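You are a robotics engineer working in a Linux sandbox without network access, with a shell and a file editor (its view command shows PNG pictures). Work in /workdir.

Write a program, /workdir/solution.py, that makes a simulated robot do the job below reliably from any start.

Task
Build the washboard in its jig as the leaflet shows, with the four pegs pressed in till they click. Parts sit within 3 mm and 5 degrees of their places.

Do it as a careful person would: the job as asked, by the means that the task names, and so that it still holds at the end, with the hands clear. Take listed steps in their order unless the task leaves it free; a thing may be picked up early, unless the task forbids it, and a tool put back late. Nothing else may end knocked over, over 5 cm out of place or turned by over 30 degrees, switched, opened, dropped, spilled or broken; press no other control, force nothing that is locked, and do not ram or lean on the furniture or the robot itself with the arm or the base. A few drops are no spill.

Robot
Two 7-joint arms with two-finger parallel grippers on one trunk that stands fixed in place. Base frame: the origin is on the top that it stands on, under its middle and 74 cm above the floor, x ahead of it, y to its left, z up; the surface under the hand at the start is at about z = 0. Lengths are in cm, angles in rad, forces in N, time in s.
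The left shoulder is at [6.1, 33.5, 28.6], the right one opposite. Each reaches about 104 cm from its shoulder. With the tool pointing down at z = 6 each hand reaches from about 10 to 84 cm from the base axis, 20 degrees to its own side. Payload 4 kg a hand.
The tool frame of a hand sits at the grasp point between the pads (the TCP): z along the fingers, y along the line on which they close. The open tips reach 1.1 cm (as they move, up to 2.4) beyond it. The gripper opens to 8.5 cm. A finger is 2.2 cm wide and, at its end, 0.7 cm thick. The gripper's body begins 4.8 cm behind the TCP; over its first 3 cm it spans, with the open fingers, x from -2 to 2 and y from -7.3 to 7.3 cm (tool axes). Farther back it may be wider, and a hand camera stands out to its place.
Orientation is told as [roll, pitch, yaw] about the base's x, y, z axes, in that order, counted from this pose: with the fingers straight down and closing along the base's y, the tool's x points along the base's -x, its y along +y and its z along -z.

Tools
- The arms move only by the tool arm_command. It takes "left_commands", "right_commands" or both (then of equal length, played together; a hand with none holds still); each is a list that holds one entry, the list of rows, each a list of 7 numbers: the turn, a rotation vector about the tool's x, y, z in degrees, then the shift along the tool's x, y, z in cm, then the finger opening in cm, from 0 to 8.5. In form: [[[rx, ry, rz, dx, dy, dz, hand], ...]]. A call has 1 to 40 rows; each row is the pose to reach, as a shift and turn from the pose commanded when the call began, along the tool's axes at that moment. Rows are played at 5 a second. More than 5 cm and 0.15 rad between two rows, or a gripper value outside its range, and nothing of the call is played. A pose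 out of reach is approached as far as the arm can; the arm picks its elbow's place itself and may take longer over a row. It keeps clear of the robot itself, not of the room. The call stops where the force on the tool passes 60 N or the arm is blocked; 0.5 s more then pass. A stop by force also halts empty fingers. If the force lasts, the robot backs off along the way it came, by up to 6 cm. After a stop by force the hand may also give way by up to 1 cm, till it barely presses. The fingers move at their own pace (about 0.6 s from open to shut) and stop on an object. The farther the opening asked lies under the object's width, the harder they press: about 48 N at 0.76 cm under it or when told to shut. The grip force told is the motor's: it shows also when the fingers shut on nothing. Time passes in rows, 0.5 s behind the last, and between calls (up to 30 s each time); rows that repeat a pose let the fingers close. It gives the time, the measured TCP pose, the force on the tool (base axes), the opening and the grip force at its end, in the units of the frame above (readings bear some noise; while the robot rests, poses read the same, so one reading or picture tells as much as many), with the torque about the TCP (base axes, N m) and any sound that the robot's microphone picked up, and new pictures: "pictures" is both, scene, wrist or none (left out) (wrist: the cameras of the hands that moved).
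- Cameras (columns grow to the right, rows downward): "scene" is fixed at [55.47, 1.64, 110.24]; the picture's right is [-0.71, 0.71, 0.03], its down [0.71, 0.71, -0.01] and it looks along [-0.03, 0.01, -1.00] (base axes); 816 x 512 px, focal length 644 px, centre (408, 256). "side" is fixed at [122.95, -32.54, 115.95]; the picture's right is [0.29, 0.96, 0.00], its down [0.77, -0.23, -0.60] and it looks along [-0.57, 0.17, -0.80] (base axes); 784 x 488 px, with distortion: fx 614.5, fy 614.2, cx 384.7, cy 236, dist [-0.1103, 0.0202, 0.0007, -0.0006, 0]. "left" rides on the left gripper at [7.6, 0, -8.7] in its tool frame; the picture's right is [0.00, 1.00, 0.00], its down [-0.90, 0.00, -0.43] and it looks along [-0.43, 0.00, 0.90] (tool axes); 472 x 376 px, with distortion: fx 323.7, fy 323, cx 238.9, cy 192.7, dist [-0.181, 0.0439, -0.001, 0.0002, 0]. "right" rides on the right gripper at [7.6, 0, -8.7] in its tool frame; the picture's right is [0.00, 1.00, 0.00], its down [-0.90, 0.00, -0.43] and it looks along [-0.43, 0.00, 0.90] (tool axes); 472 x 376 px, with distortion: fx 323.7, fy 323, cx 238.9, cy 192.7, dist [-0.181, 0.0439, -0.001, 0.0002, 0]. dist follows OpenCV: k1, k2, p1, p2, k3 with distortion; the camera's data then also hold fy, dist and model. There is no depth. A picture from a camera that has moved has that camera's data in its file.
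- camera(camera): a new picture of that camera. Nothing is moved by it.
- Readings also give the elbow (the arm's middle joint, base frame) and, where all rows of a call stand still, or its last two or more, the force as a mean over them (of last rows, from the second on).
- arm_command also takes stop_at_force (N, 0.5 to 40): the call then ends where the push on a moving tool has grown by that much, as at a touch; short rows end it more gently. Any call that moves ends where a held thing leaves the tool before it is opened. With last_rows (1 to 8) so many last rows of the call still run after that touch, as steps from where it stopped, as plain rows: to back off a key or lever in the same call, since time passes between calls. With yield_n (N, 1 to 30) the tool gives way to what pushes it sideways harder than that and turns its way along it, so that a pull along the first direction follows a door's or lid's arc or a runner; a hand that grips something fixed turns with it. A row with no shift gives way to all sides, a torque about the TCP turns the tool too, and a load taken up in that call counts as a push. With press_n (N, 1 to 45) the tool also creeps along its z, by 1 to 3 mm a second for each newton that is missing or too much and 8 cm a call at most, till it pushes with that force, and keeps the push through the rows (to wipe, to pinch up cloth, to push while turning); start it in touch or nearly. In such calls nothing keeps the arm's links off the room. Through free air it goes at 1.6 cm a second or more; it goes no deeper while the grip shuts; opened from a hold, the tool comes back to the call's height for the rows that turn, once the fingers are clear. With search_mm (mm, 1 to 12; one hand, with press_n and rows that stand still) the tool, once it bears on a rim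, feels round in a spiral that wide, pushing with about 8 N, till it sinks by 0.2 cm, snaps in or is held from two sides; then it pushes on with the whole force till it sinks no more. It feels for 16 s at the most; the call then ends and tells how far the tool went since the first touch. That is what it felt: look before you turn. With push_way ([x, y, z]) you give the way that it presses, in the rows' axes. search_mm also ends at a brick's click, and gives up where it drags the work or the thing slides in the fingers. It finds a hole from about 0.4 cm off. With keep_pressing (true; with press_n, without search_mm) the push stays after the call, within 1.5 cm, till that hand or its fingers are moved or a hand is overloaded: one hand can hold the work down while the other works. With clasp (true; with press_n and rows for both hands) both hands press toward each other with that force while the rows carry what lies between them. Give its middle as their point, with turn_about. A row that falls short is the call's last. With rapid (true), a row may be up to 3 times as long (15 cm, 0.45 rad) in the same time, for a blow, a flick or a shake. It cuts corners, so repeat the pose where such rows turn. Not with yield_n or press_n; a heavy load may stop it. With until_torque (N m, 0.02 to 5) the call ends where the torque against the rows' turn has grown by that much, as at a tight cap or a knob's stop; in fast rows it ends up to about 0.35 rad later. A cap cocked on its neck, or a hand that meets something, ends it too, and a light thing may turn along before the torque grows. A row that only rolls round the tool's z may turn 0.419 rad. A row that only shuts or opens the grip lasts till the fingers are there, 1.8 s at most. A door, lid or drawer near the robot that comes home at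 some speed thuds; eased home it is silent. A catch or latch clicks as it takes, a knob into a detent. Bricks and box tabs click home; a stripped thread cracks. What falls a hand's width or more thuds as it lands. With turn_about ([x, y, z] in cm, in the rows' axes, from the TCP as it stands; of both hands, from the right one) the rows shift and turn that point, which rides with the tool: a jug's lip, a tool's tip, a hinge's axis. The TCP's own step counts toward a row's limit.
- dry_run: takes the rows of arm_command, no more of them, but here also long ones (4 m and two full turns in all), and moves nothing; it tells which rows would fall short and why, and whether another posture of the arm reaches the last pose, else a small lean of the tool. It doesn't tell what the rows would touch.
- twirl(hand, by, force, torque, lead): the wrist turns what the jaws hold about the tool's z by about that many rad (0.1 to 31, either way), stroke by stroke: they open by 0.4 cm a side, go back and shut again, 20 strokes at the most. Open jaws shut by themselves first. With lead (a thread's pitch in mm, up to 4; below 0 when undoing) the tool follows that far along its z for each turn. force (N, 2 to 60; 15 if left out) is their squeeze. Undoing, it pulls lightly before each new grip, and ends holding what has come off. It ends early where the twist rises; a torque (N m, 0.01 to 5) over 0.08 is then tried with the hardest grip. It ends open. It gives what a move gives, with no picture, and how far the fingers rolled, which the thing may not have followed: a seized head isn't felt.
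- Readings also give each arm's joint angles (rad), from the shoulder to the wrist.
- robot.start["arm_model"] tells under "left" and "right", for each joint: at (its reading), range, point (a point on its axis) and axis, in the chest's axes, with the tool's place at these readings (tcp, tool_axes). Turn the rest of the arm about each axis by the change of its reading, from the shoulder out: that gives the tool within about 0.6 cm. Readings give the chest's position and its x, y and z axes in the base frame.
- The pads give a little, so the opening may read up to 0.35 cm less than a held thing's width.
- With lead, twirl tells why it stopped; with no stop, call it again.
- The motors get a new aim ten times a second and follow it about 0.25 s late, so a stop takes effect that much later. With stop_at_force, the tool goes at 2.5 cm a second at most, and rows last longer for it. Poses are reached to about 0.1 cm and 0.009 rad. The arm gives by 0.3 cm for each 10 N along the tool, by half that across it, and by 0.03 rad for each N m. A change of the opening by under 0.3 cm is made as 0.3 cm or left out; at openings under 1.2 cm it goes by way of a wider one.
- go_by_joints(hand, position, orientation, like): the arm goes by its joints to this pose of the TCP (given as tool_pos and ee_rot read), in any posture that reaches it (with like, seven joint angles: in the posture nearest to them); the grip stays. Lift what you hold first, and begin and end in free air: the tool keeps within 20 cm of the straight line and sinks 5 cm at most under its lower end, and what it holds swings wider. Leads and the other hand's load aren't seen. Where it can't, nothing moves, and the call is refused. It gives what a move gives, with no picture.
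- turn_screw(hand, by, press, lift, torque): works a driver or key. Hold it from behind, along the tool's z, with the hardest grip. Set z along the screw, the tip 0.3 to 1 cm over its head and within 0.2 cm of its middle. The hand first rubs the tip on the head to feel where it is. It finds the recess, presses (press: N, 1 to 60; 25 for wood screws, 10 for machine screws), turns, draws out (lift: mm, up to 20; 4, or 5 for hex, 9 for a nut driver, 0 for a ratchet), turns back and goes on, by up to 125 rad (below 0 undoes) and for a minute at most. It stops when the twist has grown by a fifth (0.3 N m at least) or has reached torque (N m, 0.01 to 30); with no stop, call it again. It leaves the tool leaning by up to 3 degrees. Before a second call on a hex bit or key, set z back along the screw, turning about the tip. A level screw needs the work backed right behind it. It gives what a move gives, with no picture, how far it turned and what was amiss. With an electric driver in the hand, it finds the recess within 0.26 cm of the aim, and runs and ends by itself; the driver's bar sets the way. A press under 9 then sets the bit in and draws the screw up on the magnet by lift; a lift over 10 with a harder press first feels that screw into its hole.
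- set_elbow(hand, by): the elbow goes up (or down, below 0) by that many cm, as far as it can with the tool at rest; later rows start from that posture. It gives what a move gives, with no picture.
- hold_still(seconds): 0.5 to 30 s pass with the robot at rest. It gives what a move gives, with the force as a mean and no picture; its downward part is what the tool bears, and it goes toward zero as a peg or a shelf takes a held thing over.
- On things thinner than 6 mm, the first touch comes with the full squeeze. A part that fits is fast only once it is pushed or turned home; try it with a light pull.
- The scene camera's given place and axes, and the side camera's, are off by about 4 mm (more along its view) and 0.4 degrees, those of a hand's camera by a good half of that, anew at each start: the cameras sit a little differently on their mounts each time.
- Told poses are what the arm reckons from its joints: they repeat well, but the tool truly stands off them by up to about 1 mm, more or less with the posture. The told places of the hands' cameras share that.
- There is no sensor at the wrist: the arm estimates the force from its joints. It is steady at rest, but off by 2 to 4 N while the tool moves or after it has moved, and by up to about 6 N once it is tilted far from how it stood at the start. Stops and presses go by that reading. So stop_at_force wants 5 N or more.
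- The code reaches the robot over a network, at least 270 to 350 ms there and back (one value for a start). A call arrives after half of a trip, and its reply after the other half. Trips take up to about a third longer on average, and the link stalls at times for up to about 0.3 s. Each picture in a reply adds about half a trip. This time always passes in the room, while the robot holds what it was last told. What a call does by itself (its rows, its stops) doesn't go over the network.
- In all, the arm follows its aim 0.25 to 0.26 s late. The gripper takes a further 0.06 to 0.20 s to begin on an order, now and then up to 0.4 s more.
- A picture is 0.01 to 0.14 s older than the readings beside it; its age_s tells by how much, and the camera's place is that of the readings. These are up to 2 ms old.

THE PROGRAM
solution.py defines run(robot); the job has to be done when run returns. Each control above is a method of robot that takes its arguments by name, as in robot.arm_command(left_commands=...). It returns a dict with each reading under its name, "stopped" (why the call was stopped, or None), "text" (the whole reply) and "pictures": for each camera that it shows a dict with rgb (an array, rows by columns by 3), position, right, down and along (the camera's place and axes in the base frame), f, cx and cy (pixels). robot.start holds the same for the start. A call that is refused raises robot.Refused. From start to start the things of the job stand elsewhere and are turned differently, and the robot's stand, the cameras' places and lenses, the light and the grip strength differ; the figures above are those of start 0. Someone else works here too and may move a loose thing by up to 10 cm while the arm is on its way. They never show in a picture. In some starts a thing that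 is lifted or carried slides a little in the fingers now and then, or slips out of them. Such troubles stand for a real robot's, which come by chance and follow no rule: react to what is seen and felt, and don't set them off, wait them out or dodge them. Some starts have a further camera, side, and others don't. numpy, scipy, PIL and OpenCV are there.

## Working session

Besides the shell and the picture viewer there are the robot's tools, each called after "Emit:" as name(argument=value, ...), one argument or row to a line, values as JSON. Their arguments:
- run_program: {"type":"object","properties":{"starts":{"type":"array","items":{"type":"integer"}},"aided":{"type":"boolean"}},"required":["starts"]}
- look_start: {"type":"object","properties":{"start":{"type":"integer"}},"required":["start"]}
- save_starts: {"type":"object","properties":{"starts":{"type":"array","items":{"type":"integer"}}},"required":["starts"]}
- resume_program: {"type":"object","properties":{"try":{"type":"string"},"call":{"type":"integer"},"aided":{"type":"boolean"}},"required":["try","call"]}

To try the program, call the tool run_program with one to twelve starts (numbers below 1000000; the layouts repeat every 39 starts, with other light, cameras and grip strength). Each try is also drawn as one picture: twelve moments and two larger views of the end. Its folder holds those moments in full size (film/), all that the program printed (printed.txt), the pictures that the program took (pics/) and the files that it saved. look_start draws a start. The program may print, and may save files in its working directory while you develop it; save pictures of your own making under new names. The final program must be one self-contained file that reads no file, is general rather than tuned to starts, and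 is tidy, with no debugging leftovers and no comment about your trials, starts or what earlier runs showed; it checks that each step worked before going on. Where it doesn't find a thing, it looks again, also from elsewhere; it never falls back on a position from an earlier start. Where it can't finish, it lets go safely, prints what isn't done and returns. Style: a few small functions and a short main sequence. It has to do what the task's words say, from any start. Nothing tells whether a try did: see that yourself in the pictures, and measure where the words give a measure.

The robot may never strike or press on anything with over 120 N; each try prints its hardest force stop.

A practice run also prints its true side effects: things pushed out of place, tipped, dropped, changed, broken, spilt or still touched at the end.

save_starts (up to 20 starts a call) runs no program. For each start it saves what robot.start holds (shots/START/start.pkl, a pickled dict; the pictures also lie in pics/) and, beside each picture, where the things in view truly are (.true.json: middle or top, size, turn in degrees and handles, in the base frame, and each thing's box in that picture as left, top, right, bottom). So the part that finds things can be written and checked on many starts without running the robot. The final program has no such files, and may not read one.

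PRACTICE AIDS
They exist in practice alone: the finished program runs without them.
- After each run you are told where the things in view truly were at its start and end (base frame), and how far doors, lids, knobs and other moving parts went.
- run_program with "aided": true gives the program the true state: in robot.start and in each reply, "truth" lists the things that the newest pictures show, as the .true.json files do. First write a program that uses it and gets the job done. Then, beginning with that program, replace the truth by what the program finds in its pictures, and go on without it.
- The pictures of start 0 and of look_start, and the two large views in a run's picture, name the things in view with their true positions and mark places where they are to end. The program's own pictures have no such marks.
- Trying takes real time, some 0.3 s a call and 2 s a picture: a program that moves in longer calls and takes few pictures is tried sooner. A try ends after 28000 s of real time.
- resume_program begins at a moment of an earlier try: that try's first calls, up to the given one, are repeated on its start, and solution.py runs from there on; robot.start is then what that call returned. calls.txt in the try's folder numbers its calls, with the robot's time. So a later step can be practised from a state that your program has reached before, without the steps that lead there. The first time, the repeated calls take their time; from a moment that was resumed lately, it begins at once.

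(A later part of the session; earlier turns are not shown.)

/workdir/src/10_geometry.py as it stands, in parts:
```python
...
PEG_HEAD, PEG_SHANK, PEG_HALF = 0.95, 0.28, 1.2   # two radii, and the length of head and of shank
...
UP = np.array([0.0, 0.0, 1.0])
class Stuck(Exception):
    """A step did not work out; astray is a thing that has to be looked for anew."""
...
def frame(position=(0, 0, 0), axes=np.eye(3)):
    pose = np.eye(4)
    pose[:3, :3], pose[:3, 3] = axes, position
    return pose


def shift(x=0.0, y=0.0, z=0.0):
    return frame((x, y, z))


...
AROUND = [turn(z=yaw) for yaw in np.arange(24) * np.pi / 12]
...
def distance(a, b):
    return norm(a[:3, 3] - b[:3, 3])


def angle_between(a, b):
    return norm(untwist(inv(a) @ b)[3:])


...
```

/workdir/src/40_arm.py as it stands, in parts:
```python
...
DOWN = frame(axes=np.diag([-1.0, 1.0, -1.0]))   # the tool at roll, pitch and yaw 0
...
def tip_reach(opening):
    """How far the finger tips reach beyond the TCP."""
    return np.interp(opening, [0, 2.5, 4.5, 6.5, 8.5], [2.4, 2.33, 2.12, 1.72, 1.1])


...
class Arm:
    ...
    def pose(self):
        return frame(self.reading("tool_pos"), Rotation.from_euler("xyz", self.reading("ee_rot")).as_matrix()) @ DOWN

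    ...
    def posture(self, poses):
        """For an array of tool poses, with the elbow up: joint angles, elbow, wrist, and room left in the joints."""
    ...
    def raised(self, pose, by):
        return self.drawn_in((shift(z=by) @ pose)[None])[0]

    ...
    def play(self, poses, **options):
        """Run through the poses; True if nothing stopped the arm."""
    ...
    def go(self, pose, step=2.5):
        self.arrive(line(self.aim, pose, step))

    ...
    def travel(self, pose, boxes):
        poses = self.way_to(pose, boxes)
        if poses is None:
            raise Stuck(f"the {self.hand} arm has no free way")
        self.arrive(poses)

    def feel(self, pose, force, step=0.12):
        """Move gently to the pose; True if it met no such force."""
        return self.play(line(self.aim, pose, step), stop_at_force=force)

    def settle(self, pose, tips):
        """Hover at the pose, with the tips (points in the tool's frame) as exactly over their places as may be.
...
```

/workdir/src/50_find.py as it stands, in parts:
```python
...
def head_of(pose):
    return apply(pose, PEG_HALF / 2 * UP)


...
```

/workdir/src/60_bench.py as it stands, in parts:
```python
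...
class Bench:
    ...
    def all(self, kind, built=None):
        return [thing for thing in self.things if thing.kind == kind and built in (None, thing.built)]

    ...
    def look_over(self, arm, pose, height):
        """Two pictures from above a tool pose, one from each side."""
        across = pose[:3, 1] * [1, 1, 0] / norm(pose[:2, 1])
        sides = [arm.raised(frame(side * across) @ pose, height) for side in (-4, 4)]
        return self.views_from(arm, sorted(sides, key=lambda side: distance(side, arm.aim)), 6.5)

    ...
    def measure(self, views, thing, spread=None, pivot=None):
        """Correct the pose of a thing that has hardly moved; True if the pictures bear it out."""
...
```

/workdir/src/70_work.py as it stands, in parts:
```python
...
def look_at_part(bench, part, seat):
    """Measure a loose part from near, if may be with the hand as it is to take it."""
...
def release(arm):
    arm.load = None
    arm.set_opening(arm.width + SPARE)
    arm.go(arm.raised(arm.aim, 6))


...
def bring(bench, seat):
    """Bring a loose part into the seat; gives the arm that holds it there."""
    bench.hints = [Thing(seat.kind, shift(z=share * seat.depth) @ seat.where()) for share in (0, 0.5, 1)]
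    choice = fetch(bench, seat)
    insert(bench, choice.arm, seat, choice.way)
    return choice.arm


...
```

```bash
cd /workdir && cat src/20_shapes.py; cat src/30_camera.py
```

```text
# ---------------------------------------------------------------- shapes

ON_EDGE = turn(x=np.pi / 2)          # a leg that stands on its narrow side


class Shape:
    """Boxes that stand for a thing, and points on its edges, each with the edge's direction and darker side."""

    def __init__(self, *boxes):
        self.boxes = list(boxes)
        self.edges = np.zeros((0, 3, 3))

    def add(self, points, along, darker=(0, 0, 0)):
        self.edges = np.r_[self.edges, np.stack(np.broadcast_arrays(points, along, darker), axis=1)]

    def line(self, start, end, count, darker=(0, 0, 0)):
        along = np.subtract(end, start)
        self.add(np.linspace(start, end, count + 2)[1:-1], along / norm(along), darker)

    def rectangle(self, middle, half_x, half_y, counts, dark_inside=0):
        x, y, z = middle
        for side in (-1, 1):
            dark = -side * dark_inside
            self.line((x - half_x, y + side * half_y, z), (x + half_x, y + side * half_y, z), counts[0], (0, dark, 0))
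            self.line((x + side * half_x, y - half_y, z), (x + side * half_x, y + half_y, z), counts[1], (dark, 0, 0))

    def circle(self, z, radius, count, dark_inside=0):
        angles = np.linspace(0, 2 * np.pi, count, endpoint=False)
        outward = np.c_[np.cos(angles), np.sin(angles), np.zeros(count)]
        self.add(radius * outward + z * UP, np.cross(UP, outward), -dark_inside * outward)

    def seen_from(self, eye):
        return self.edges


class Plate(Shape):
    """A plate on the table, known by its outline."""

    def __init__(self, half_x, half_y, top, dark, *boxes):
        super().__init__(box((0, 0, top / 2), (half_x, half_y, top / 2)), *boxes)
        self.dark = dark
        self.rectangle((0, 0, top), half_x, half_y, (int(2.5 * half_x) + 5, int(2.5 * half_y) + 5), dark_inside=1)

    def seen_from(self, eye):
        edges = self.edges.copy()
        edges[np.sum((eye - edges[:, 0]) * edges[:, 2], axis=1) < 0, 0, 2] = 0
        edges[:, 2] *= self.dark
        return edges


class Leg(Shape):
    """Known by the outline and the mortises of its upper face or, if it stands on edge, by its narrow side."""

    def __init__(self):
        cuts = np.reshape([-17, *np.add.outer(MORTISES, (-0.675, 0.675)).ravel(), 17], (-1, 2))
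        super().__init__(*(box((0, y, 0), (17, 0.41, 1)) for y in (-1.19, 1.19)),
                         *(box(((a + b) / 2, 0, 0), ((b - a) / 2, 1, 1)) for a, b in cuts))
        self.rectangle((0, 0, 1), 17, 1.6, (44, 5))
        for x in MORTISES:
            self.rectangle((x, 0, 1), 0.675, 0.775, (5, 5), dark_inside=1)
        self.narrow_side = Shape()
        self.narrow_side.rectangle((0, 0, 1.6), 17, 1, (44, 5))

    def seen_from(self, eye):
        return self.narrow_side.edges @ ON_EDGE[:3, :3] if eye[1] > 1.5 * abs(eye[2]) else self.edges


class Board(Shape):
    """Upright, with its faces toward y; known by its outline and, if it has ribs, by their ends."""

    def __init__(self, half_width, bevel, ribs=0):
        super().__init__(box((0, 0, 0), (half_width - 0.1, 0.1, BOARD_HALF_HEIGHT - 0.1)))
        self.core, self.bevel, self.ribs = np.array([half_width, 0.3, BOARD_HALF_HEIGHT]) - bevel, bevel, ribs
        rate = np.pi * ribs / half_width
        for x, side in product(np.linspace(-half_width, half_width, 4 * ribs + 1)[1:-1], (-1, 1)):
            along = np.array([1, -side * 0.09 * rate * np.sin(rate * x), 0])
            self.add([(x, side * (0.21 + 0.09 * np.cos(rate * x)), BOARD_HALF_HEIGHT)], along / norm(along))

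    def seen_from(self, eye):
        shape = Shape()
        for axis, signs in product(range(3), product((-1, 1), repeat=2)):
            out, along = np.insert(signs, axis, 0), np.eye(3)[axis]
            middle = out * self.core
            faces = np.sum(out * (eye - middle) > 0)
            normal = np.cross(along, eye - middle) if faces == 1 else out
            middle = middle + self.bevel * normal / norm(normal) * np.sign(normal @ out)
            if (faces == 1 or (faces == 2 and axis == 1)) and (axis > 0 or (out[2] > 0 and not self.ribs)):
                shape.line(middle - along * self.core, middle + along * self.core, 6 if axis == 1 else 16)
        return np.r_[self.edges, shape.edges]


class Peg(Shape):
    """Head up, with its neck at the origin; known by its outline."""

    radii, heights = (0.1, PEG_SHANK, PEG_SHANK, 0.94, 0.92, 0.82, 0.5), (-1.22, -1.1, -0.01, 0, 0.8, 1.02, 1.1)

    def __init__(self):
        heads = [(turn(z=yaw) @ shift(z=PEG_HALF / 2), np.array([0.88, 0.37, PEG_HALF / 2]))
                 for yaw in np.arange(4) * np.pi / 4]
        super().__init__(*heads, box((0, 0, -PEG_HALF / 2), (PEG_SHANK, PEG_SHANK, PEG_HALF / 2)))
        for k in (0, 1, 3, 4, 5, 6):
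            self.circle(self.heights[k], self.radii[k], int(8 + 32 * self.radii[k]))

    def seen_from(self, eye):
        sides = Shape()
        for k, side in product((1, 3), (-1, 1)):
            angle = np.arctan2(eye[1], eye[0]) + side * np.arccos(min(1, self.radii[k] / norm(eye[:2])))
            sides.line(*(apply(turn(z=angle), (self.radii[j], 0, self.heights[j])) for j in (k, k + 1)), 7)
        edges = np.r_[self.edges, sides.edges]
        points = edges[:, 0]
        edges[:, 2] = np.where(points[:, 2:] < 0, -0.5, 0.4) * PEG_HALF * UP - points
        toward = (eye - points) / norm(eye - points, axis=1, keepdims=True)
        rays = points + np.linspace(-2, 2, 61)[:, None, None] * toward
        radii = [np.interp(rays[..., 2] + dz, self.heights, self.radii, 0, 0) for dz in (-0.015, 0.015)]
        return edges[~(norm(rays[..., :2], axis=-1) < np.minimum(*radii) - 0.015).any(0)]


def jig_shape():
    stops = [box((x, y, 1.5), (1.5, 0.4, 0.5)) for x in (-11.6, 13.5) for y in (-2.15, 2.15)]
    ends = [box((x, 0, 1.5), (0.4, 1.5, 0.5)) for x in (-17.55, 17.55)]
    return Plate(19, 4, JIG_TOP, True, *stops, *ends)


def rail_shape():
    """Upright, with its grooves facing along x; only its upper tenon has a hole for a peg."""
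    side, lip, tenon_x, tenon_y = 1.185, 0.38, 0.6, 0.7
    cheeks = [box((0, k * (side + lip) / 2, 0), (side, (side - lip) / 2, RAIL_BODY)) for k in (-1, 1)]
    shape = Shape(box((0, 0, 0), (tenon_x, tenon_y, RAIL_END - 0.05)), *cheeks)
    for i, j in product((-1, 1), repeat=2):
        shape.line((i * side, j * side, -RAIL_BODY), (i * side, j * side, RAIL_BODY), 14)
        shape.line((i * side, j * lip, -RAIL_BODY), (i * side, j * lip, RAIL_BODY), 14, darker=(0, -j, 0))
        shape.line((-side, i * side, j * RAIL_BODY), (side, i * side, j * RAIL_BODY), 6)
        for k in (-1, 1):
            shape.line((i * side, j * lip, k * RAIL_BODY), (i * side, j * side, k * RAIL_BODY), 3)
            shape.line((i * tenon_x, j * tenon_y, k * RAIL_BODY), (i * tenon_x, j * tenon_y, k * RAIL_END), 3)
    shape.circle(RAIL_END, 0.295, 16, dark_inside=1)
    return shape


def hole_shape():
    """The hole in the end of a tenon."""
    shape = Shape()
    shape.circle(0, 0.295, 24, dark_inside=1)
    return shape


def rail_tray_shape():
    holders = [box((x, y, top / 2), (half, half, top / 2))
               for x, half, top in ((-3.2, 1.6, 2.9), (3.6, 1.2, 2.2)) for y in HOLDERS]
    return Plate(6.5, 12, TRAY_TOP, False, *holders)


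def panel_tray_shape():
    holders = [box((x, 0, 1.6), (1.15, half, 1.6)) for x, half in ((-4.1, 4.9), (4.1, 2.35))]
    return Plate(7.5, 8.5, TRAY_TOP, False, *holders)


def leaflet_shape():
    """A sheet that leans toward y over its base plate."""
    sheet = shift(0, -2.9, 13.3) @ turn(x=-0.47), np.array([21.5, 0.8, 15.0])
    return Plate(21, 9.65, 0.3, False, sheet, box((0, 3, 9), (14, 5.5, 9)))


def pad_shape():
    """The pads of the open fingers, in the tool's frame."""
    shape = Shape()
    for k in (-1, 1):
        shape.line((1.125, k * 4.39, -2.5), (1.125, k * 4.39, 0.6), 12, darker=(0, -k, 0))
        shape.line((1.125, k * 4.9, -2.5), (1.125, k * 4.9, -0.2), 10, darker=(0, k, 0))
        shape.line((1.125, k * 4.4, -2.74), (1.125, k * 4.9, -2.74), 4)
        shape.line((-1.125, k * 4.275, -2.5), (-1.125, k * 4.275, 0.6), 12, darker=(0, k, 0))
        shape.line((-0.7, k * 4.275, 1.06), (0.6, k * 4.275, 1.06), 6, darker=(0, 0, -1))
    return shape


PADS = pad_shape()
SHAPES = {"jig": jig_shape(), "leg": Leg(), "rail": rail_shape(), "peg": Peg(), "hole": hole_shape(),
          "head board": Board(2.95, 0.14), "ribbed panel": Board(6.1, 0.02, ribs=14),
          "rail tray": rail_tray_shape(), "panel tray": panel_tray_shape(),
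          "leg tray": Plate(18.5, 6, TRAY_TOP, False), "leaflet": leaflet_shape()}

# How far a thing may be from where it was seen, along and about its axes.
FLAT = (0.5, 0.5, 0.01, 0.0003, 0.0003, 0.06)
ANYHOW = (0.5, 0.5, 0.5, 0.1, 0.1, 0.1)
SPREADS = {"leg": (0.5, 0.5, 0.2, 0.1, 0.01, 0.06), "rail": (0.5, 0.5, 0.01, 0.01, 0.01, 0.2),
           **dict.fromkeys(BOARDS, (0.5, 0.5, 0.01, 0.03, 0.0003, 0.1))}


class Thing:
    """Something on the table, where it was last seen."""

    def __init__(self, kind, pose, fallen=False):
        self.kind, self.pose = kind, pose
        self.shape = SHAPES[kind]
        self.fallen = fallen    # whether it may lie anyhow, not as the kit is laid out
        self.source = pose      # where it was last picked up
        self.built = False      # whether it is in its place in the washboard
        self.pressed = False    # of a peg: whether it is home

    @property
    def spread(self):
        return np.array(FLAT if self.built else ANYHOW if self.fallen else SPREADS.get(self.kind, FLAT))

    def boxes(self):
        return placed(self.pose, self.shape.boxes)


# ---------------------------------------------------------------- pictures

CLEAR = 9.0                                        # the step in brightness of an edge that is not in doubt


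class View:
    """A picture, the camera that took it, and the boxes of the fingers in it."""

    def __init__(self, picture, mount=np.eye(4), tool=None, fingers=()):
        self.rgb = cv2.GaussianBlur(picture["rgb"].astype(np.float32), (0, 0), 0.6)
        axes = np.array([picture["right"], picture["down"], picture["along"]]).T
        self.told = frame(picture["position"], Rotation.from_matrix(axes).as_matrix())
        self.pose = self.told @ mount
        self.focal = np.array([picture["f"], picture.get("fy", picture["f"])])
        self.centre = np.array([picture["cx"], picture["cy"]])
        self.distortion = np.array(picture.get("dist", np.zeros(5)), float)
        self.tool, self.fingers = tool, list(fingers)

    @property
    def eye(self):
        return self.pose[:3, 3]

    def lens(self, points):
        """The pixels of points that are given in the camera's frame."""
        depth = np.maximum(points[..., 2], norm(points[..., :2], axis=-1) / 3 + 0.01)
        x, y = points[..., 0] / depth, points[..., 1] / depth
        k1, k2, p1, p2, k3 = self.distortion
        r = np.minimum(x * x + y * y, 2)
        gain = 1 + r * (k1 + r * (k2 + r * k3))
        bent = [x * gain + 2 * p1 * x * y + p2 * (r + 2 * x * x), y * gain + p1 * (r + 2 * y * y) + 2 * p2 * x * y]
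        return np.stack(bent, axis=-1) * self.focal + self.centre

    def pixels(self, points):
        return self.lens(apply(inv(self.pose), points))

    def shows(self, points, boxes=()):
        """Which points lie in the picture and behind neither a finger nor one of the boxes."""
        pixels = self.pixels(points)
        inside = ((pixels > 3) & (pixels < np.array(self.rgb.shape[1::-1]) - 4)).all(1)
        inside[inside] = ~hidden(self.eye, points[inside], [*self.fingers, *boxes])
        return inside

    def tinted(self, tint, boxes):
        """A weighted sum of the log colours, less its wider mean; NaN on the rim, the fingers and the boxes."""
        clear = np.pad(np.ones(np.subtract(self.rgb.shape[:2], 2), np.float32), 1)
        for one in [*self.fingers, *boxes]:
            cv2.fillConvexPoly(clear, cv2.convexHull(self.pixels(box_points([one], 4)).astype(np.int32)), 0)
        tinted = np.log(self.rgb + 8) @ np.float32(tint)
        mean = cv2.blur(tinted * clear, (151, 151)) / (cv2.blur(clear, (151, 151)) + 1e-6)
        return np.where(clear > 0, tinted - mean, np.nan)

    def in_tint(self, tint, contrast):
        """The view in grey, the darker the more it has of the tint; the contrast becomes a clear edge."""
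        view = copy(self)
        tinted = cv2.GaussianBlur(np.log(self.rgb + 8) @ np.float32(tint), (0, 0), 0.7)
        view.rgb = np.dstack([tinted * -CLEAR / contrast] * 3)
        return view


def sample(image, pixels):
    """The image at pixels, which come as an array of rows by columns by 2."""
    pixels = pixels.astype(np.float32)
    return cv2.remap(image, pixels[..., 0], pixels[..., 1], cv2.INTER_CUBIC, borderMode=cv2.BORDER_REPLICATE)


def drawn_edges(view, edges, pose):
    """For edges at a pose in the camera's frame: pixels, directions, normals, and the sign of the darker side."""
    pixels = view.lens(apply(pose, edges[:, 0]))
    along, darker = (view.lens(apply(pose, edges[:, 0] + 0.01 * edges[:, k])) - pixels for k in (1, 2))
    along /= norm(along, axis=1, keepdims=True) + 1e-12
    normals = along[:, ::-1] * [1, -1]
    return pixels, along, normals, np.sign(np.sum(darker * normals, axis=1, keepdims=True))


def nearest_edges(view, edges, pose, reach):
    """For edges at a pose in the camera's frame: the nearby edges of the picture, their normals and weights."""
    pixels, along, normals, darker = drawn_edges(view, edges, pose)
    offsets = np.arange(-reach - 1.5, reach + 1.6, 0.5)
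    across = pixels[:, None] + offsets[:, None] * normals[:, None]
    colours = np.mean([sample(view.rgb, across + k * along[:, None]) for k in (-1.5, 0, 1.5)], axis=0)
    change = colours[:, 2:] - colours[:, :-2]
    grey = change.mean(2)
    strength = np.sqrt(grey ** 2 + 3 * change.var(2))
    strength[darker * grey > 0] = 0
    before, here, after, offsets = strength[:, :-2], strength[:, 1:-1], strength[:, 2:], offsets[2:-2]
    score = np.sqrt(here) * ((here > before) & (here >= after)) * np.exp(-0.5 * (offsets / reach) ** 2)
    best = np.arange(len(edges)), score.argmax(1)
    found = score[best] > 0
    bend = np.minimum(before[best] - 2 * here[best] + after[best], -1e-6)
    offset = offsets[best[1]] + found * 0.25 * (before[best] - after[best]) / bend
    return pixels + offset[:, None] * normals, normals, found * np.clip((here[best] - 1.5) / 8, 0, 1)


def align(sightings, poses_for, spread, start=None, reaches=(8, 4, 2, 2)):
    """Find the numbers that lay edges on those of the pictures.

    sightings are pairs of a view and edges; poses_for(numbers) gives the pose of each in its
    camera's frame; spread is how far from 0 each number is likely to be. Returns the numbers and,
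    for each, the share of the edge points that tell of it and lie on an edge of the picture.
    """
    spread = np.array(spread, float)
    numbers = np.zeros(len(spread)) if start is None else np.array(start, float)
    for reach in reaches:
        found = [nearest_edges(view, edges, pose, reach) for (view, edges), pose in zip(sightings, poses_for(numbers))]
        pixels, normals, weights = (np.concatenate(part) for part in zip(*found))

        def misses(guess):
            drawn = [view.lens(apply(pose, edges[:, 0])) for (view, edges), pose in zip(sightings, poses_for(guess))]
            return np.sum((np.concatenate(drawn) - pixels) * normals, axis=1)

        miss = misses(numbers)
        slopes = np.array([misses(numbers + 1e-3 * nudge) - miss for nudge in np.diag(spread)]).T / 1e-3
        step = np.zeros(len(spread))
        for scale in np.geomspace(reach / 2, max(0.35, reach / 8), 8):
            weighted = slopes.T * 4 * weights / (1 + ((miss + slopes @ step) / scale) ** 2) ** 2
            step = -np.linalg.solve(weighted @ slopes + np.eye(len(step)), weighted @ miss + numbers / spread)
        numbers = numbers + step * spread
    agrees = (np.abs(miss + slopes @ step) < 0.8) * np.minimum(1, 3 * weights)
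    return numbers, agrees @ slopes ** 2 / (np.sum(slopes ** 2, axis=0) + 1e-9)


def sighting(view, thing, pose, boxes):
    """The view and those edges of the thing that it shows, if the thing is at this pose."""
    edges = thing.shape.seen_from(apply(inv(pose), view.eye))
    own = [] if thing.kind == "peg" else placed(pose, thing.shape.boxes)
    return view, edges[view.shows(apply(pose, edges[:, 0]), [*boxes, *own])]


def fit(views, thing, spread, boxes=(), pivot=None, start=np.zeros(6), reaches=(8, 4, 2, 2), play=0.0):
    """The thing's pose near its last one, and how well the pictures bear it out, from 0 to 1.

    spread is how far it may have shifted along and turned about the axes of pivot, or its own;
    play is how far each camera may be from its place.
    """
    pivot = thing.pose if pivot is None else pivot
    rest, cameras = inv(pivot) @ thing.pose, [inv(view.pose) @ pivot for view in views]
    plays = np.full(2 * len(views) if play else 0, play)
    numbers = np.r_[start, 0 * plays]
    for stage in (reaches[:1], reaches[1:]):
        sightings = [sighting(view, thing, pivot @ twist(numbers[:6]) @ rest, boxes) for view in views]
        used = [k for k, (_, edges) in enumerate(sightings) if len(edges) >= 12]
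        if not used:
            return thing.pose, 0.0

        def poses_for(guess):
            moved = twist(guess[:6]) @ rest
            return [shift(*guess[6 + 2 * k:8 + 2 * k]) @ cameras[k] @ moved for k in used]

        numbers, support = align([sightings[k] for k in used], poses_for, np.r_[spread, plays], numbers, stage)
    free = np.array(spread[:3]) >= 0.5 * max(spread[:3])
    far_off = norm(start) > 1.8          # there, other edges may pass for the thing's own: all axes have to agree
    return pivot @ twist(numbers[:6]) @ rest, support[:3][free | far_off].min()


def best_of(fits):
    return max(fits, key=lambda result: result[1])


def refit(views, thing, spread, boxes, pivot=None, starts=()):
    """Like fit, but it looks farther off only if the pictures do not clearly show the thing near its last pose."""
    fits = [fit(views, thing, np.divide(spread, 3), boxes, pivot, reaches=(2.5, 2, 2))]
    if fits[0][1] < 0.65:
        fits += [fit(views, thing, spread, boxes, pivot, np.array(start, float)) for start in (np.zeros(6), *starts)]
    pose, support = best_of(fits)
    return (pose, support) if support > fits[0][1] + 0.1 else fits[0]


def calibrate(arm, views, things):
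    """Find how the hand's camera sits, from its own finger pads and from things that several views show."""
    def poses(numbers):
        return [thing.pose @ twist(six) for thing, six in zip(things, numbers[6:].reshape(-1, 6))]

    def in_cameras(numbers):
        mount, moved = twist(numbers[:6]), poses(numbers)
        return [inv(arm.camera @ mount), *(inv(view.told @ mount) @ moved[k] for view, k in pairs)]

    pads = View(arm.robot.start["pictures"][arm.hand]), PADS.edges
    boxes = [one for thing in things for one in thing.boxes()]
    spread = np.concatenate([[0.25] * 3, [0.005] * 3, *(thing.spread for thing in things)])
    numbers = np.r_[untwist(arm.mount), np.zeros(6 * len(things))]
    pairs = list(product(views, range(len(things))))
    for reaches in ((5, 3), (2, 2)) if things else ((16, 12, 8, 4, 2, 2),):
        seen = {(view, k): sighting(view, things[k], poses(numbers)[k], boxes) for view, k in pairs}
        pairs = [pair for pair in pairs if len(seen[pair][1]) >= 12]
        numbers, _ = align([pads, *(seen[pair] for pair in pairs)], in_cameras, spread, numbers, reaches)
        arm.mount = twist(numbers[:6])
        for view in views:
            view.pose = view.told @ arm.mount
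```

```bash
cd /workdir && cat > src/80_pegs.py <<'EOF'
# ---------------------------------------------------------------- pegs


def above_peg(bench, peg):
    """The arm that is easiest with its shut fingers just over the peg, and its pose there."""
    poses = frame(peg.pose[:3, 3] + (PEG_HALF + tip_reach(0) + 0.8) * UP) @ np.array(AROUND) @ DOWN
    costs = {(arm, k): distance(arm.aim, pose) / 100 + angle_between(arm.aim, pose) / 10 - min(room, 0.5)
             for arm in bench.arms for k, (pose, room) in enumerate(zip(poses, arm.posture(poses)[3]))}
    arm, k = min(costs, key=costs.get)
    return arm, poses[k]


def stands_in(bench, peg, seat, views=()):
    """Look whether the peg stands in the seat's hole, and if so count it as built."""
    def within(reach):
        return peg.pose[2, 2] > 0.9 and norm((head_of(peg.pose) - head_of(seat.where()))[:2]) < reach

    if not (bench.measure(views, peg, (0.2, 0.2, 0.3, 0.01, 0.01, 0.001)) and within(0.3)):
        look_at_part(bench, peg, seat)
    peg.built = within(0.7)
    if peg.built:
        peg.pose = seat.where()
    return peg.built


def start_peg(bench, seat):
    """Put a peg so far into the hole that it stays there, unless one has slipped into it; gives the peg."""
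    for arm in bench.arms:
        arm.clicked = False
    for peg in bench.all("peg", False):
        if distance(peg.pose, seat.where()) < 2.5 and stands_in(bench, peg, seat):
            return peg
    arm = bring(bench, seat)
    peg = arm.load
    release(arm)
    peg.pose, peg.fallen = seat.where(), True
    if not stands_in(bench, peg, seat, bench.look_over(*above_peg(bench, peg), 2)):
        raise Stuck("the peg does not stand in its hole", peg)
    return peg


def press(bench, peg, hole):
    """Press the peg with the shut fingers, harder and harder, till it clicks."""
    arm, above = above_peg(bench, peg)
    home = hole.pose[2, 3] + PEG_HALF + tip_reach(0) - 0.04
    arm.opening = 0
    bench.travel(arm, arm.raised(above, 2))
    arm.settle(above, np.array([tip_reach(0) * UP]))
    if arm.feel(shift(z=home - 0.7 - above[2, 3]) @ arm.aim, 6):
        raise Stuck("there is no peg in the hole", peg)
    for force in (20, 32, 45):
        arm.play([arm.aim] * 10, press_n=force)
        clicked = any(one.clicked for one in bench.arms)
        peg.pressed = -0.5 < arm.pose[2, 3] - home < (0.3 if clicked else 0.2)
        if clicked and peg.pressed:
            break
    arm.go(shift(z=2) @ above)
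    if not peg.pressed:
        raise Stuck("the peg does not go home")
    peg.pose = hole.pose @ shift(z=0.1)


EOF
cat v/pegre.txt; grep -h "press_n" runs/039_*/log.txt | grep -v "press_n': 18" | grep -v "'press_n': 8" | cut -c1-230 | head -70; cat src/10_geometry.py | head -40
```

```text
  t832 r n10 [29.18 6.94 21.91 | lean 0.8 -0.3 yaw 120.1] err[-0.06 -0.23 0.18|0.6 -0.4 0.0] F[-1.7, -1.2, 19.6] T[-0.23, -0.03, -0.03] gap 0.00/34 q3=0.2 q7=-2.0 {'press_n': 20} 
  t835 r n10 [29.17 7.07 21.47 | lean 1.1 -0.6 yaw 120.1] err[-0.11 -0.05 0.44|0.4 -0.2 0.0] F[-0.7, -1.6, 31.8] T[-0.23, 0.2, 0.11] gap 0.00/34 q3=0.2 q7=-2.0 {'press_n': 32} heard: snap
  t902 r n10 [34.52 2.18 21.95 | lean 0.6 -0.3 yaw 135.0] err[0.03 -0.30 0.18|0.6 -0.3 0.1] F[-2.3, -1.4, 19.8] T[-0.17, -0.21, -0.08] gap 0.00/34 q3=0.0 q7=-1.7 {'press_n': 20} 
  t905 r n10 [34.63 2.34 21.50 | lean 1.1 -0.6 yaw 135.0] err[-0.03 -0.19 0.45|0.6 -0.1 0.0] F[-2.0, -2.0, 31.9] T[-0.16, -0.12, 0.05] gap 0.00/34 q3=0.0 q7=-1.7 {'press_n': 32} heard: snap
  t976 r n10 [38.26 -1.20 21.51 | lean 0.6 -0.6 yaw 135.1] err[0.02 -0.19 0.54|0.8 -0.1 0.0] F[-2.6, -2.5, 20.1] T[0.05, -0.05, 0.05] gap 0.00/34 q3=0.0 q7=-1.5 {'press_n': 20} heard: snap
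  t1069 r n10 [48.13 -10.37 21.52 | lean 0.1 -0.5 yaw -74.8] err[0.02 0.13 0.60|-0.5 0.1 -0.1] F[-0.7, 0.5, 14.5] T[-0.38, 0.02, 0.13] gap 0.00/34 q3=0.1 q7=1.4 {'press_n': 20} heard: snap
  t1162 l n10 [41.41 -13.21 21.56 | lean -0.6 -0.6 yaw 30.1] err[-0.05 -0.16 0.63|0.8 -0.0 -0.1] F[-2.0, 0.3, 18.4] T[0.55, -0.22, 0.04] gap 0.00/34 q3=-0.1 q7=1.7 {'press_n': 20} heard: snap
  t1273 r n10 [41.55 -5.61 21.46 | lean 0.2 -0.4 yaw 90.2] err[-0.08 -0.10 0.58|0.4 -0.0 0.0] F[-5.0, -2.8, 20.3] T[0.03, -0.47, 0.03] gap 0.00/34 q3=0.2 q7=-2.1 {'press_n': 20} heard: snap
  t1652 l n10 [41.30 -0.89 21.53 | lean -0.4 -0.4 yaw 60.0] err[0.01 -0.04 0.56|0.6 0.1 -0.0] F[-1.1, 0.7, 19.9] T[0.31, -0.01, 0.05] gap 0.00/34 q3=0.1 q7=1.4 {'press_n': 20} heard: snap
  t1837 l n10 [41.32 12.57 21.53 | lean -0.3 -0.5 yaw -90.0] err[0.00 0.08 0.53|-0.5 -0.2 -0.0] F[-1.6, 0.2, 19.3] T[0.25, -0.05, 0.11] gap 0.00/34 q3=0.0 q7=-2.1 {'press_n': 20} heard: snap
  t863 r n10 [44.68 -19.68 21.51 | lean 0.3 -0.4 yaw 75.2] err[-0.03 -0.10 0.60|0.3 -0.5 -0.1] F[0.1, -1.5, 19.6] T[0.02, 0.24, 0.01] gap 0.00/33 q3=0.5 q7=-2.0 {'press_n': 20} heard: snap
  t928 r n10 [45.45 -12.32 21.53 | lean 0.2 -0.5 yaw 90.0] err[-0.01 -0.09 0.58|0.5 -0.2 0.0] F[0.0, -1.4, 20.9] T[-0.08, 0.31, 0.16] gap 0.00/32 q3=0.1 q7=-2.0 {'press_n': 20} heard: snap
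  t1004 r n10 [45.99 -7.35 21.53 | lean 0.1 -0.5 yaw 90.0] err[-0.06 -0.10 0.57|0.5 -0.2 0.1] F[1.4, -3.2, 20.0] T[-0.06, 0.48, 0.18] gap 0.00/33 q3=0.1 q7=-2.1 {'press_n': 20} heard: snap
  t1173 l n10 [47.65 5.44 21.91 | lean -0.2 -0.8 yaw 74.9] err[0.03 -0.21 0.26|0.8 0.2 -0.1] F[-1.6, 0.7, 19.8] T[0.3, 0.2, 0.0] gap 0.00/33 q3=0.2 q7=1.3 {'press_n': 20} 
  t1176 l n10 [47.82 5.42 21.53 | lean -0.3 -1.0 yaw 74.9] err[-0.03 -0.16 0.38|0.3 0.1 -0.0] F[-1.4, 2.2, 32.4] T[0.46, 0.25, -0.05] gap 0.00/32 q3=0.2 q7=1.3 {'press_n': 32} heard: snap
  t792 r n10 [52.93 -15.70 21.49 | lean 0.2 -0.7 yaw 75.2] err[-0.21 -0.17 0.54|0.7 -0.5 -0.1] F[-4.5, 1.0, 20.6] T[-0.07, -0.32, 0.13] gap 0.00/32 q3=0.4 q7=-2.0 {'press_n': 20} heard: snap
  t864 r n10 [47.66 -10.60 21.51 | lean 0.3 -0.8 yaw 90.0] err[-0.12 -0.15 0.59|0.7 -0.4 0.0] F[-1.1, 0.3, 20.4] T[-0.06, 0.04, 0.19] gap 0.00/31 q3=0.3 q7=-1.9 {'press_n': 20} heard: snap
  t1129 l n10 [44.05 -7.31 21.51 | lean -0.7 -0.3 yaw 60.0] err[-0.03 -0.11 0.61|0.6 0.3 -0.0] F[-3.7, 2.5, 20.8] T[0.02, -0.16, 0.18] gap 0.00/32 q3=0.3 q7=1.4 {'press_n': 20} heard: snap
  t1224 r n10 [34.66 2.69 21.88 | lean 0.5 -0.4 yaw 150.4] err[0.04 -0.23 0.26|0.8 0.2 -0.1] F[-1.5, 0.7, 21.2] T[-0.29, -0.02, -0.15] gap 0.00/32 q3=-0.2 q7=-1.5 {'press_n': 20} 
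  t1227 r n10 [34.78 2.80 21.50 | lean 0.9 -0.7 yaw 150.4] err[0.05 -0.15 0.38|0.5 0.1 -0.0] F[-1.8, 1.0, 30.6] T[-0.42, -0.06, -0.02] gap 0.00/32 q3=-0.2 q7=-1.5 {'press_n': 32} heard: snap
  t888 r n10 [52.88 -15.50 21.49 | lean 0.3 -0.6 yaw -74.9] err[0.06 0.20 0.62|-0.7 0.1 -0.1] F[-1.8, -1.1, 19.7] T[-0.12, -0.02, -0.33] gap 0.00/35 q3=0.1 q7=1.5 {'press_n': 20} heard: snap
  t965 r n10 [48.03 -10.45 21.49 | lean 0.4 -0.5 yaw 90.3] err[-0.13 -0.17 0.57|0.6 -0.4 -0.1] F[0.2, 0.5, 21.2] T[-0.28, 0.37, -0.33] gap 0.00/35 q3=0.3 q7=-1.9 {'press_n': 20} heard: snap
  t1060 l n10 [44.09 -7.15 21.55 | lean -0.5 -0.5 yaw -120.0] err[-0.03 0.09 0.54|-0.5 -0.1 -0.0] F[-1.3, 3.7, 20.0] T[-0.22, 0.06, 0.09] gap 0.00/35 q3=0.2 q7=-1.7 {'press_n': 20} heard: snap
  t1142 r n10 [34.84 2.76 21.49 | lean 0.5 -0.3 yaw 105.1] err[-0.10 -0.15 0.56|0.6 -0.2 0.0] F[0.2, -0.1, 19.7] T[-0.31, 0.15, -0.07] gap 0.00/35 q3=0.2 q7=-2.1 {'press_n': 20} heard: snap
  t820 r n10 [46.68 -17.78 21.51 | lean -0.0 -0.7 yaw -134.9] err[0.23 0.10 0.50|-0.4 0.5 0.1] F[-3.1, -2.6, 19.4] T[-0.03, -0.29, 0.15] gap 0.00/34 q3=-0.1 q7=0.4 {'press_n': 20} heard: snap
  t952 r n10 [46.58 -10.80 21.48 | lean 0.3 -0.8 yaw 120.0] err[0.08 -0.18 0.61|0.7 0.1 0.1] F[-2.2, -1.8, 20.1] T[0.04, -0.2, 0.1] gap 0.00/34 q3=-0.1 q7=-1.6 {'press_n': 20} heard: snap
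  t1091 r n10 [46.43 -5.78 21.51 | lean 0.4 -0.6 yaw -44.7] err[-0.07 0.14 0.60|-0.6 -0.1 -0.0] F[-3.2, -0.4, 17.9] T[-0.22, -0.31, 0.05] gap 0.00/34 q3=-0.1 q7=1.7 {'press_n': 20} heard: snap
  t1237 r n10 [46.14 7.75 21.49 | lean 0.3 -0.5 yaw -30.2] err[-0.08 0.06 0.63|-0.8 -0.3 0.1] F[-3.3, -2.6, 20.0] T[-0.03, -0.44, 0.19] gap 0.00/34 q3=0.0 q7=1.8 {'press_n': 20} heard: snap
  t840 r n10 [46.25 -18.07 21.50 | lean 0.2 -0.7 yaw 165.3] err[0.19 -0.07 0.52|0.3 0.4 -0.0] F[-0.4, -1.7, 21.0] T[-0.13, 0.38, 0.16] gap 0.00/29 q3=0.3 q7=-0.5 {'press_n': 20} heard: snap
  t908 r n10 [46.35 -10.79 21.51 | lean 0.2 -0.7 yaw 119.9] err[0.06 -0.15 0.53|0.7 -0.0 -0.1] F[-1.8, -0.6, 19.4] T[-0.09, 0.08, 0.19] gap 0.00/29 q3=0.2 q7=-1.5 {'press_n': 20} heard: snap
  t989 r n10 [46.06 -5.84 21.52 | lean 0.2 -0.7 yaw -150.0] err[0.15 0.06 0.50|-0.1 0.3 0.0] F[-0.7, -2.5, 19.8] T[0.08, 0.19, 0.03] gap 0.00/29 q3=-0.3 q7=-0.2 {'press_n': 20} heard: snap
  t1148 r n10 [46.14 7.73 21.49 | lean 0.5 -0.5 yaw -60.2] err[-0.07 0.28 0.53|-0.3 0.2 0.0] F[-1.8, 0.2, 20.2] T[-0.35, -0.1, -0.04] gap 0.00/29 q3=0.2 q7=1.4 {'press_n': 20} heard: snap
  t834 r n10 [46.07 -18.16 21.47 | lean 0.2 -0.5 yaw 105.1] err[0.03 -0.21 0.54|0.6 -0.1 0.0] F[-0.6, -1.7, 19.2] T[0.08, 0.19, 0.02] gap 0.00/34 q3=0.4 q7=-1.5 {'press_n': 20} heard: snap
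  t910 r n10 [46.11 -10.93 21.45 | lean 0.3 -0.6 yaw 105.2] err[-0.01 -0.15 0.56|0.6 -0.1 0.0] F[-1.5, -2.0, 19.9] T[-0.06, 0.28, -0.01] gap 0.00/34 q3=0.1 q7=-1.8 {'press_n': 20} heard: snap
  t991 r n10 [45.98 -5.91 21.85 | lean 0.4 -0.7 yaw 105.2] err[-0.04 -0.13 0.21|0.7 -0.2 0.0] F[-0.9, -1.2, 19.9] T[-0.08, 0.3, 0.0] gap 0.00/34 q3=0.2 q7=-1.8 {'press_n': 20} 
  t994 r n10 [46.15 -5.93 21.44 | lean 0.6 -1.2 yaw 105.1] err[0.07 -0.15 0.41|0.5 -0.1 0.1] F[-1.8, -2.9, 31.9] T[-0.12, 0.29, 0.04] gap 0.00/34 q3=0.2 q7=-1.8 {'press_n': 32} heard: snap
  t1136 r n10 [46.22 7.68 21.85 | lean 0.4 -0.5 yaw -60.0] err[0.03 0.23 0.23|-0.7 0.1 0.1] F[-0.3, -3.1, 19.7] T[-0.05, 0.3, 0.06] gap 0.00/34 q3=0.1 q7=1.4 {'press_n': 20} 
  t1139 r n10 [46.30 7.71 21.41 | lean 0.9 -1.0 yaw -60.0] err[-0.01 0.08 0.44|-0.6 0.2 0.0] F[-1.4, -6.4, 33.0] T[0.17, 0.21, 0.07] gap 0.00/34 q3=0.1 q7=1.4 {'press_n': 32} heard: snap
  t803 r n10 [52.77 -15.81 21.94 | lean 0.2 -0.6 yaw 150.1] err[0.08 -0.15 0.20|0.6 0.4 -0.0] F[-1.3, -1.6, 19.3] T[0.07, 0.27, -0.1] gap 0.00/34 q3=0.1 q7=-0.8 {'press_n': 20} 
  t806 r n10 [52.91 -15.74 21.51 | lean 0.5 -1.1 yaw 150.2] err[0.08 -0.13 0.43|0.4 0.3 -0.1] F[-2.3, -1.1, 30.9] T[-0.15, 0.4, 0.06] gap 0.00/34 q3=0.1 q7=-0.8 {'press_n': 32} heard: snap
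  t887 r n10 [47.53 -10.66 21.51 | lean 0.4 -0.7 yaw 180.0] err[0.08 -0.07 0.58|0.2 0.6 0.1] F[-0.1, -1.3, 19.4] T[-0.02, 0.41, 0.0] gap 0.00/34 q3=-0.2 q7=-0.6 {'press_n': 20} heard: snap
  t1036 l n10 [44.08 -7.37 21.93 | lean -0.5 -0.5 yaw 59.9] err[0.04 -0.14 0.23|0.7 0.2 -0.1] F[0.7, -0.4, 19.6] T[0.44, 0.2, 0.01] gap 0.00/34 q3=0.3 q7=1.4 {'press_n': 20} 
  t1038 l n10 [44.09 -7.41 21.51 | lean -0.8 -0.7 yaw 59.9] err[0.03 -0.02 0.42|0.3 0.1 -0.0] F[-2.0, 2.0, 30.4] T[0.46, 0.17, 0.12] gap 0.00/34 q3=0.3 q7=1.4 {'press_n': 32} heard: snap
  t1324 r n10 [34.46 2.43 21.89 | lean 0.4 -0.4 yaw 150.0] err[-0.00 -0.15 0.25|0.7 0.1 -0.0] F[-0.2, -2.4, 19.4] T[0.08, 0.23, 0.01] gap 0.00/34 q3=-0.1 q7=-1.5 {'press_n': 20} 
  t1327 r n10 [34.61 2.61 21.50 | lean 0.9 -0.7 yaw 150.0] err[0.04 -0.23 0.39|0.5 0.1 -0.0] F[0.0, -3.9, 31.5] T[0.3, 0.08, 0.0] gap 0.00/34 q3=-0.1 q7=-1.5 {'press_n': 32} heard: snap
  t984 r n10 [46.46 -18.21 21.49 | lean 0.1 -0.5 yaw 135.1] err[0.09 -0.11 0.57|0.7 0.2 -0.1] F[0.3, -1.9, 20.4] T[0.23, 0.45, -0.04] gap 0.00/37 q3=0.2 q7=-1.1 {'press_n': 20} heard: snap
  t1069 r n10 [46.47 -10.96 21.51 | lean 0.4 -0.8 yaw 135.1] err[0.08 -0.20 0.56|0.7 0.2 0.1] F[-0.7, -2.8, 19.1] T[0.32, 0.19, -0.01] gap 0.00/37 q3=-0.1 q7=-1.3 {'press_n': 20} heard: snap
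  t1156 r n10 [46.39 -6.02 21.50 | lean 0.4 -0.4 yaw 135.1] err[0.08 -0.12 0.57|0.8 0.1 0.1] F[-2.4, -2.9, 21.1] T[0.23, 0.06, 0.11] gap 0.00/37 q3=0.3 q7=-1.2 {'press_n': 20} heard: snap
  t1427 r n10 [46.50 7.73 21.51 | lean 0.6 -0.7 yaw -59.8] err[0.03 0.13 0.57|-0.8 0.2 0.0] F[0.1, -4.2, 19.5] T[0.37, 0.25, 0.14] gap 0.00/37 q3=0.1 q7=1.3 {'press_n': 20} heard: snap
  t865 r n10 [46.38 -17.91 21.55 | lean 0.4 -0.6 yaw 135.2] err[0.13 -0.06 0.58|0.6 0.2 -0.0] F[0.3, -1.8, 19.9] T[-0.12, 0.34, 0.22] gap 0.00/38 q3=0.3 q7=-1.0 {'press_n': 20} heard: snap
  t947 r n10 [46.29 -10.63 21.57 | lean 0.3 -0.7 yaw 134.9] err[0.09 -0.13 0.54|0.7 0.2 0.1] F[-0.1, -0.9, 19.7] T[-0.3, 0.27, 0.24] gap 0.00/38 q3=0.0 q7=-1.3 {'press_n': 20} heard: snap
  t1033 r n10 [46.32 -5.62 21.94 | lean 0.4 -0.8 yaw 135.2] err[-0.01 -0.17 0.25|0.7 0.2 -0.1] F[0.9, -1.7, 19.5] T[0.16, 0.49, 0.15] gap 0.00/38 q3=-0.2 q7=-1.4 {'press_n': 20} 
  t1036 r n10 [46.46 -5.66 21.55 | lean 0.6 -1.1 yaw 135.1] err[0.13 -0.06 0.39|0.4 0.1 0.1] F[-0.3, -4.1, 32.1] T[0.06, 0.52, 0.23] gap 0.00/38 q3=-0.2 q7=-1.4 {'press_n': 32} heard: snap
  t1221 l n10 [46.17 7.54 21.50 | lean -0.4 -0.4 yaw 60.1] err[-0.05 -0.23 0.56|0.6 -0.0 -0.1] F[-0.7, 2.4, 18.7] T[-0.07, 0.16, 0.08] gap 0.00/38 q3=0.1 q7=1.6 {'press_n': 20} heard: snap
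  t838 l n10 [41.12 -13.61 21.48 | lean -0.8 -0.6 yaw 15.3] err[-0.08 -0.20 0.55|0.9 -0.3 -0.1] F[-2.4, 2.4, 19.8] T[0.04, -0.08, 0.09] gap 0.00/32 q3=-0.2 q7=1.9 {'press_n': 20} heard: snap
  t1021 l n10 [41.11 -6.32 21.49 | lean -0.5 -0.4 yaw 60.0] err[0.06 -0.11 0.52|0.6 0.2 -0.0] F[-1.8, 1.0, 19.4] T[0.39, -0.05, 0.05] gap 0.00/32 q3=0.3 q7=1.4 {'press_n': 20} heard: snap
  t1212 l n10 [41.22 -1.25 21.51 | lean -0.3 -0.8 yaw -119.9] err[0.02 0.13 0.63|-0.6 -0.2 -0.1] F[-2.3, 0.3, 19.0] T[0.22, -0.05, 0.11] gap 0.00/32 q3=0.4 q7=-1.6 {'press_n': 20} heard: snap
  t1372 r n10 [41.18 12.46 21.57 | lean 0.6 -0.7 yaw 104.9] err[-0.04 -0.19 0.53|0.7 -0.5 -0.1] F[-1.3, -3.4, 20.4] T[0.13, 0.1, 0.06] gap 0.00/32 q3=0.4 q7=-2.1 {'press_n': 20} heard: snap
"""Builds the washboard in its jig: leg, four rails, two boards, second leg, four pegs.

Lengths are in cm and angles in rad. A pose is a 4 x 4 matrix in the base frame, unless it is
said to be in another. Parts are found in the pictures of the hand cameras, and measured by laying
the edges of their known shapes on those in the picture: before the grasp, in the hand, and in place.
"""
from collections import Counter, namedtuple
from copy import copy
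from itertools import product

import cv2
import numpy as np
from numpy.linalg import inv, norm
from scipy.spatial.transform import Rotation

# ---------------------------------------------------------------- sizes of the kit

JIG_TOP = 1.0                        # the floor of the jig; its x runs from HEAD to FEET
MORTISES = (-15.2, -8.0, -3.0, 10.5)  # along a leg, from its middle
RAIL_BODY, RAIL_END = 6.5, 8.4       # from a rail's middle to its shoulders and to its ends
BOARD_HALF_HEIGHT = 6.45
PEG_HEAD, PEG_SHANK, PEG_HALF = 0.95, 0.28, 1.2   # two radii, and the length of head and of shank
TRAY_TOP = 0.8                       # the parts are laid out on trays
HOLDERS = (-9.6, -3.2, 3.2, 9.6)     # along the rail tray, from its middle
RIB = 0.87                           # from one rib of the panel to the next
BOARDS = ("head board", "ribbed panel")
UP = np.array([0.0, 0.0, 1.0])


class Stuck(Exception):
    """A step did not work out; astray is a thing that has to be looked for anew."""

    def __init__(self, why, astray=None):
        super().__init__(why)
        self.astray = astray


# ---------------------------------------------------------------- poses
```

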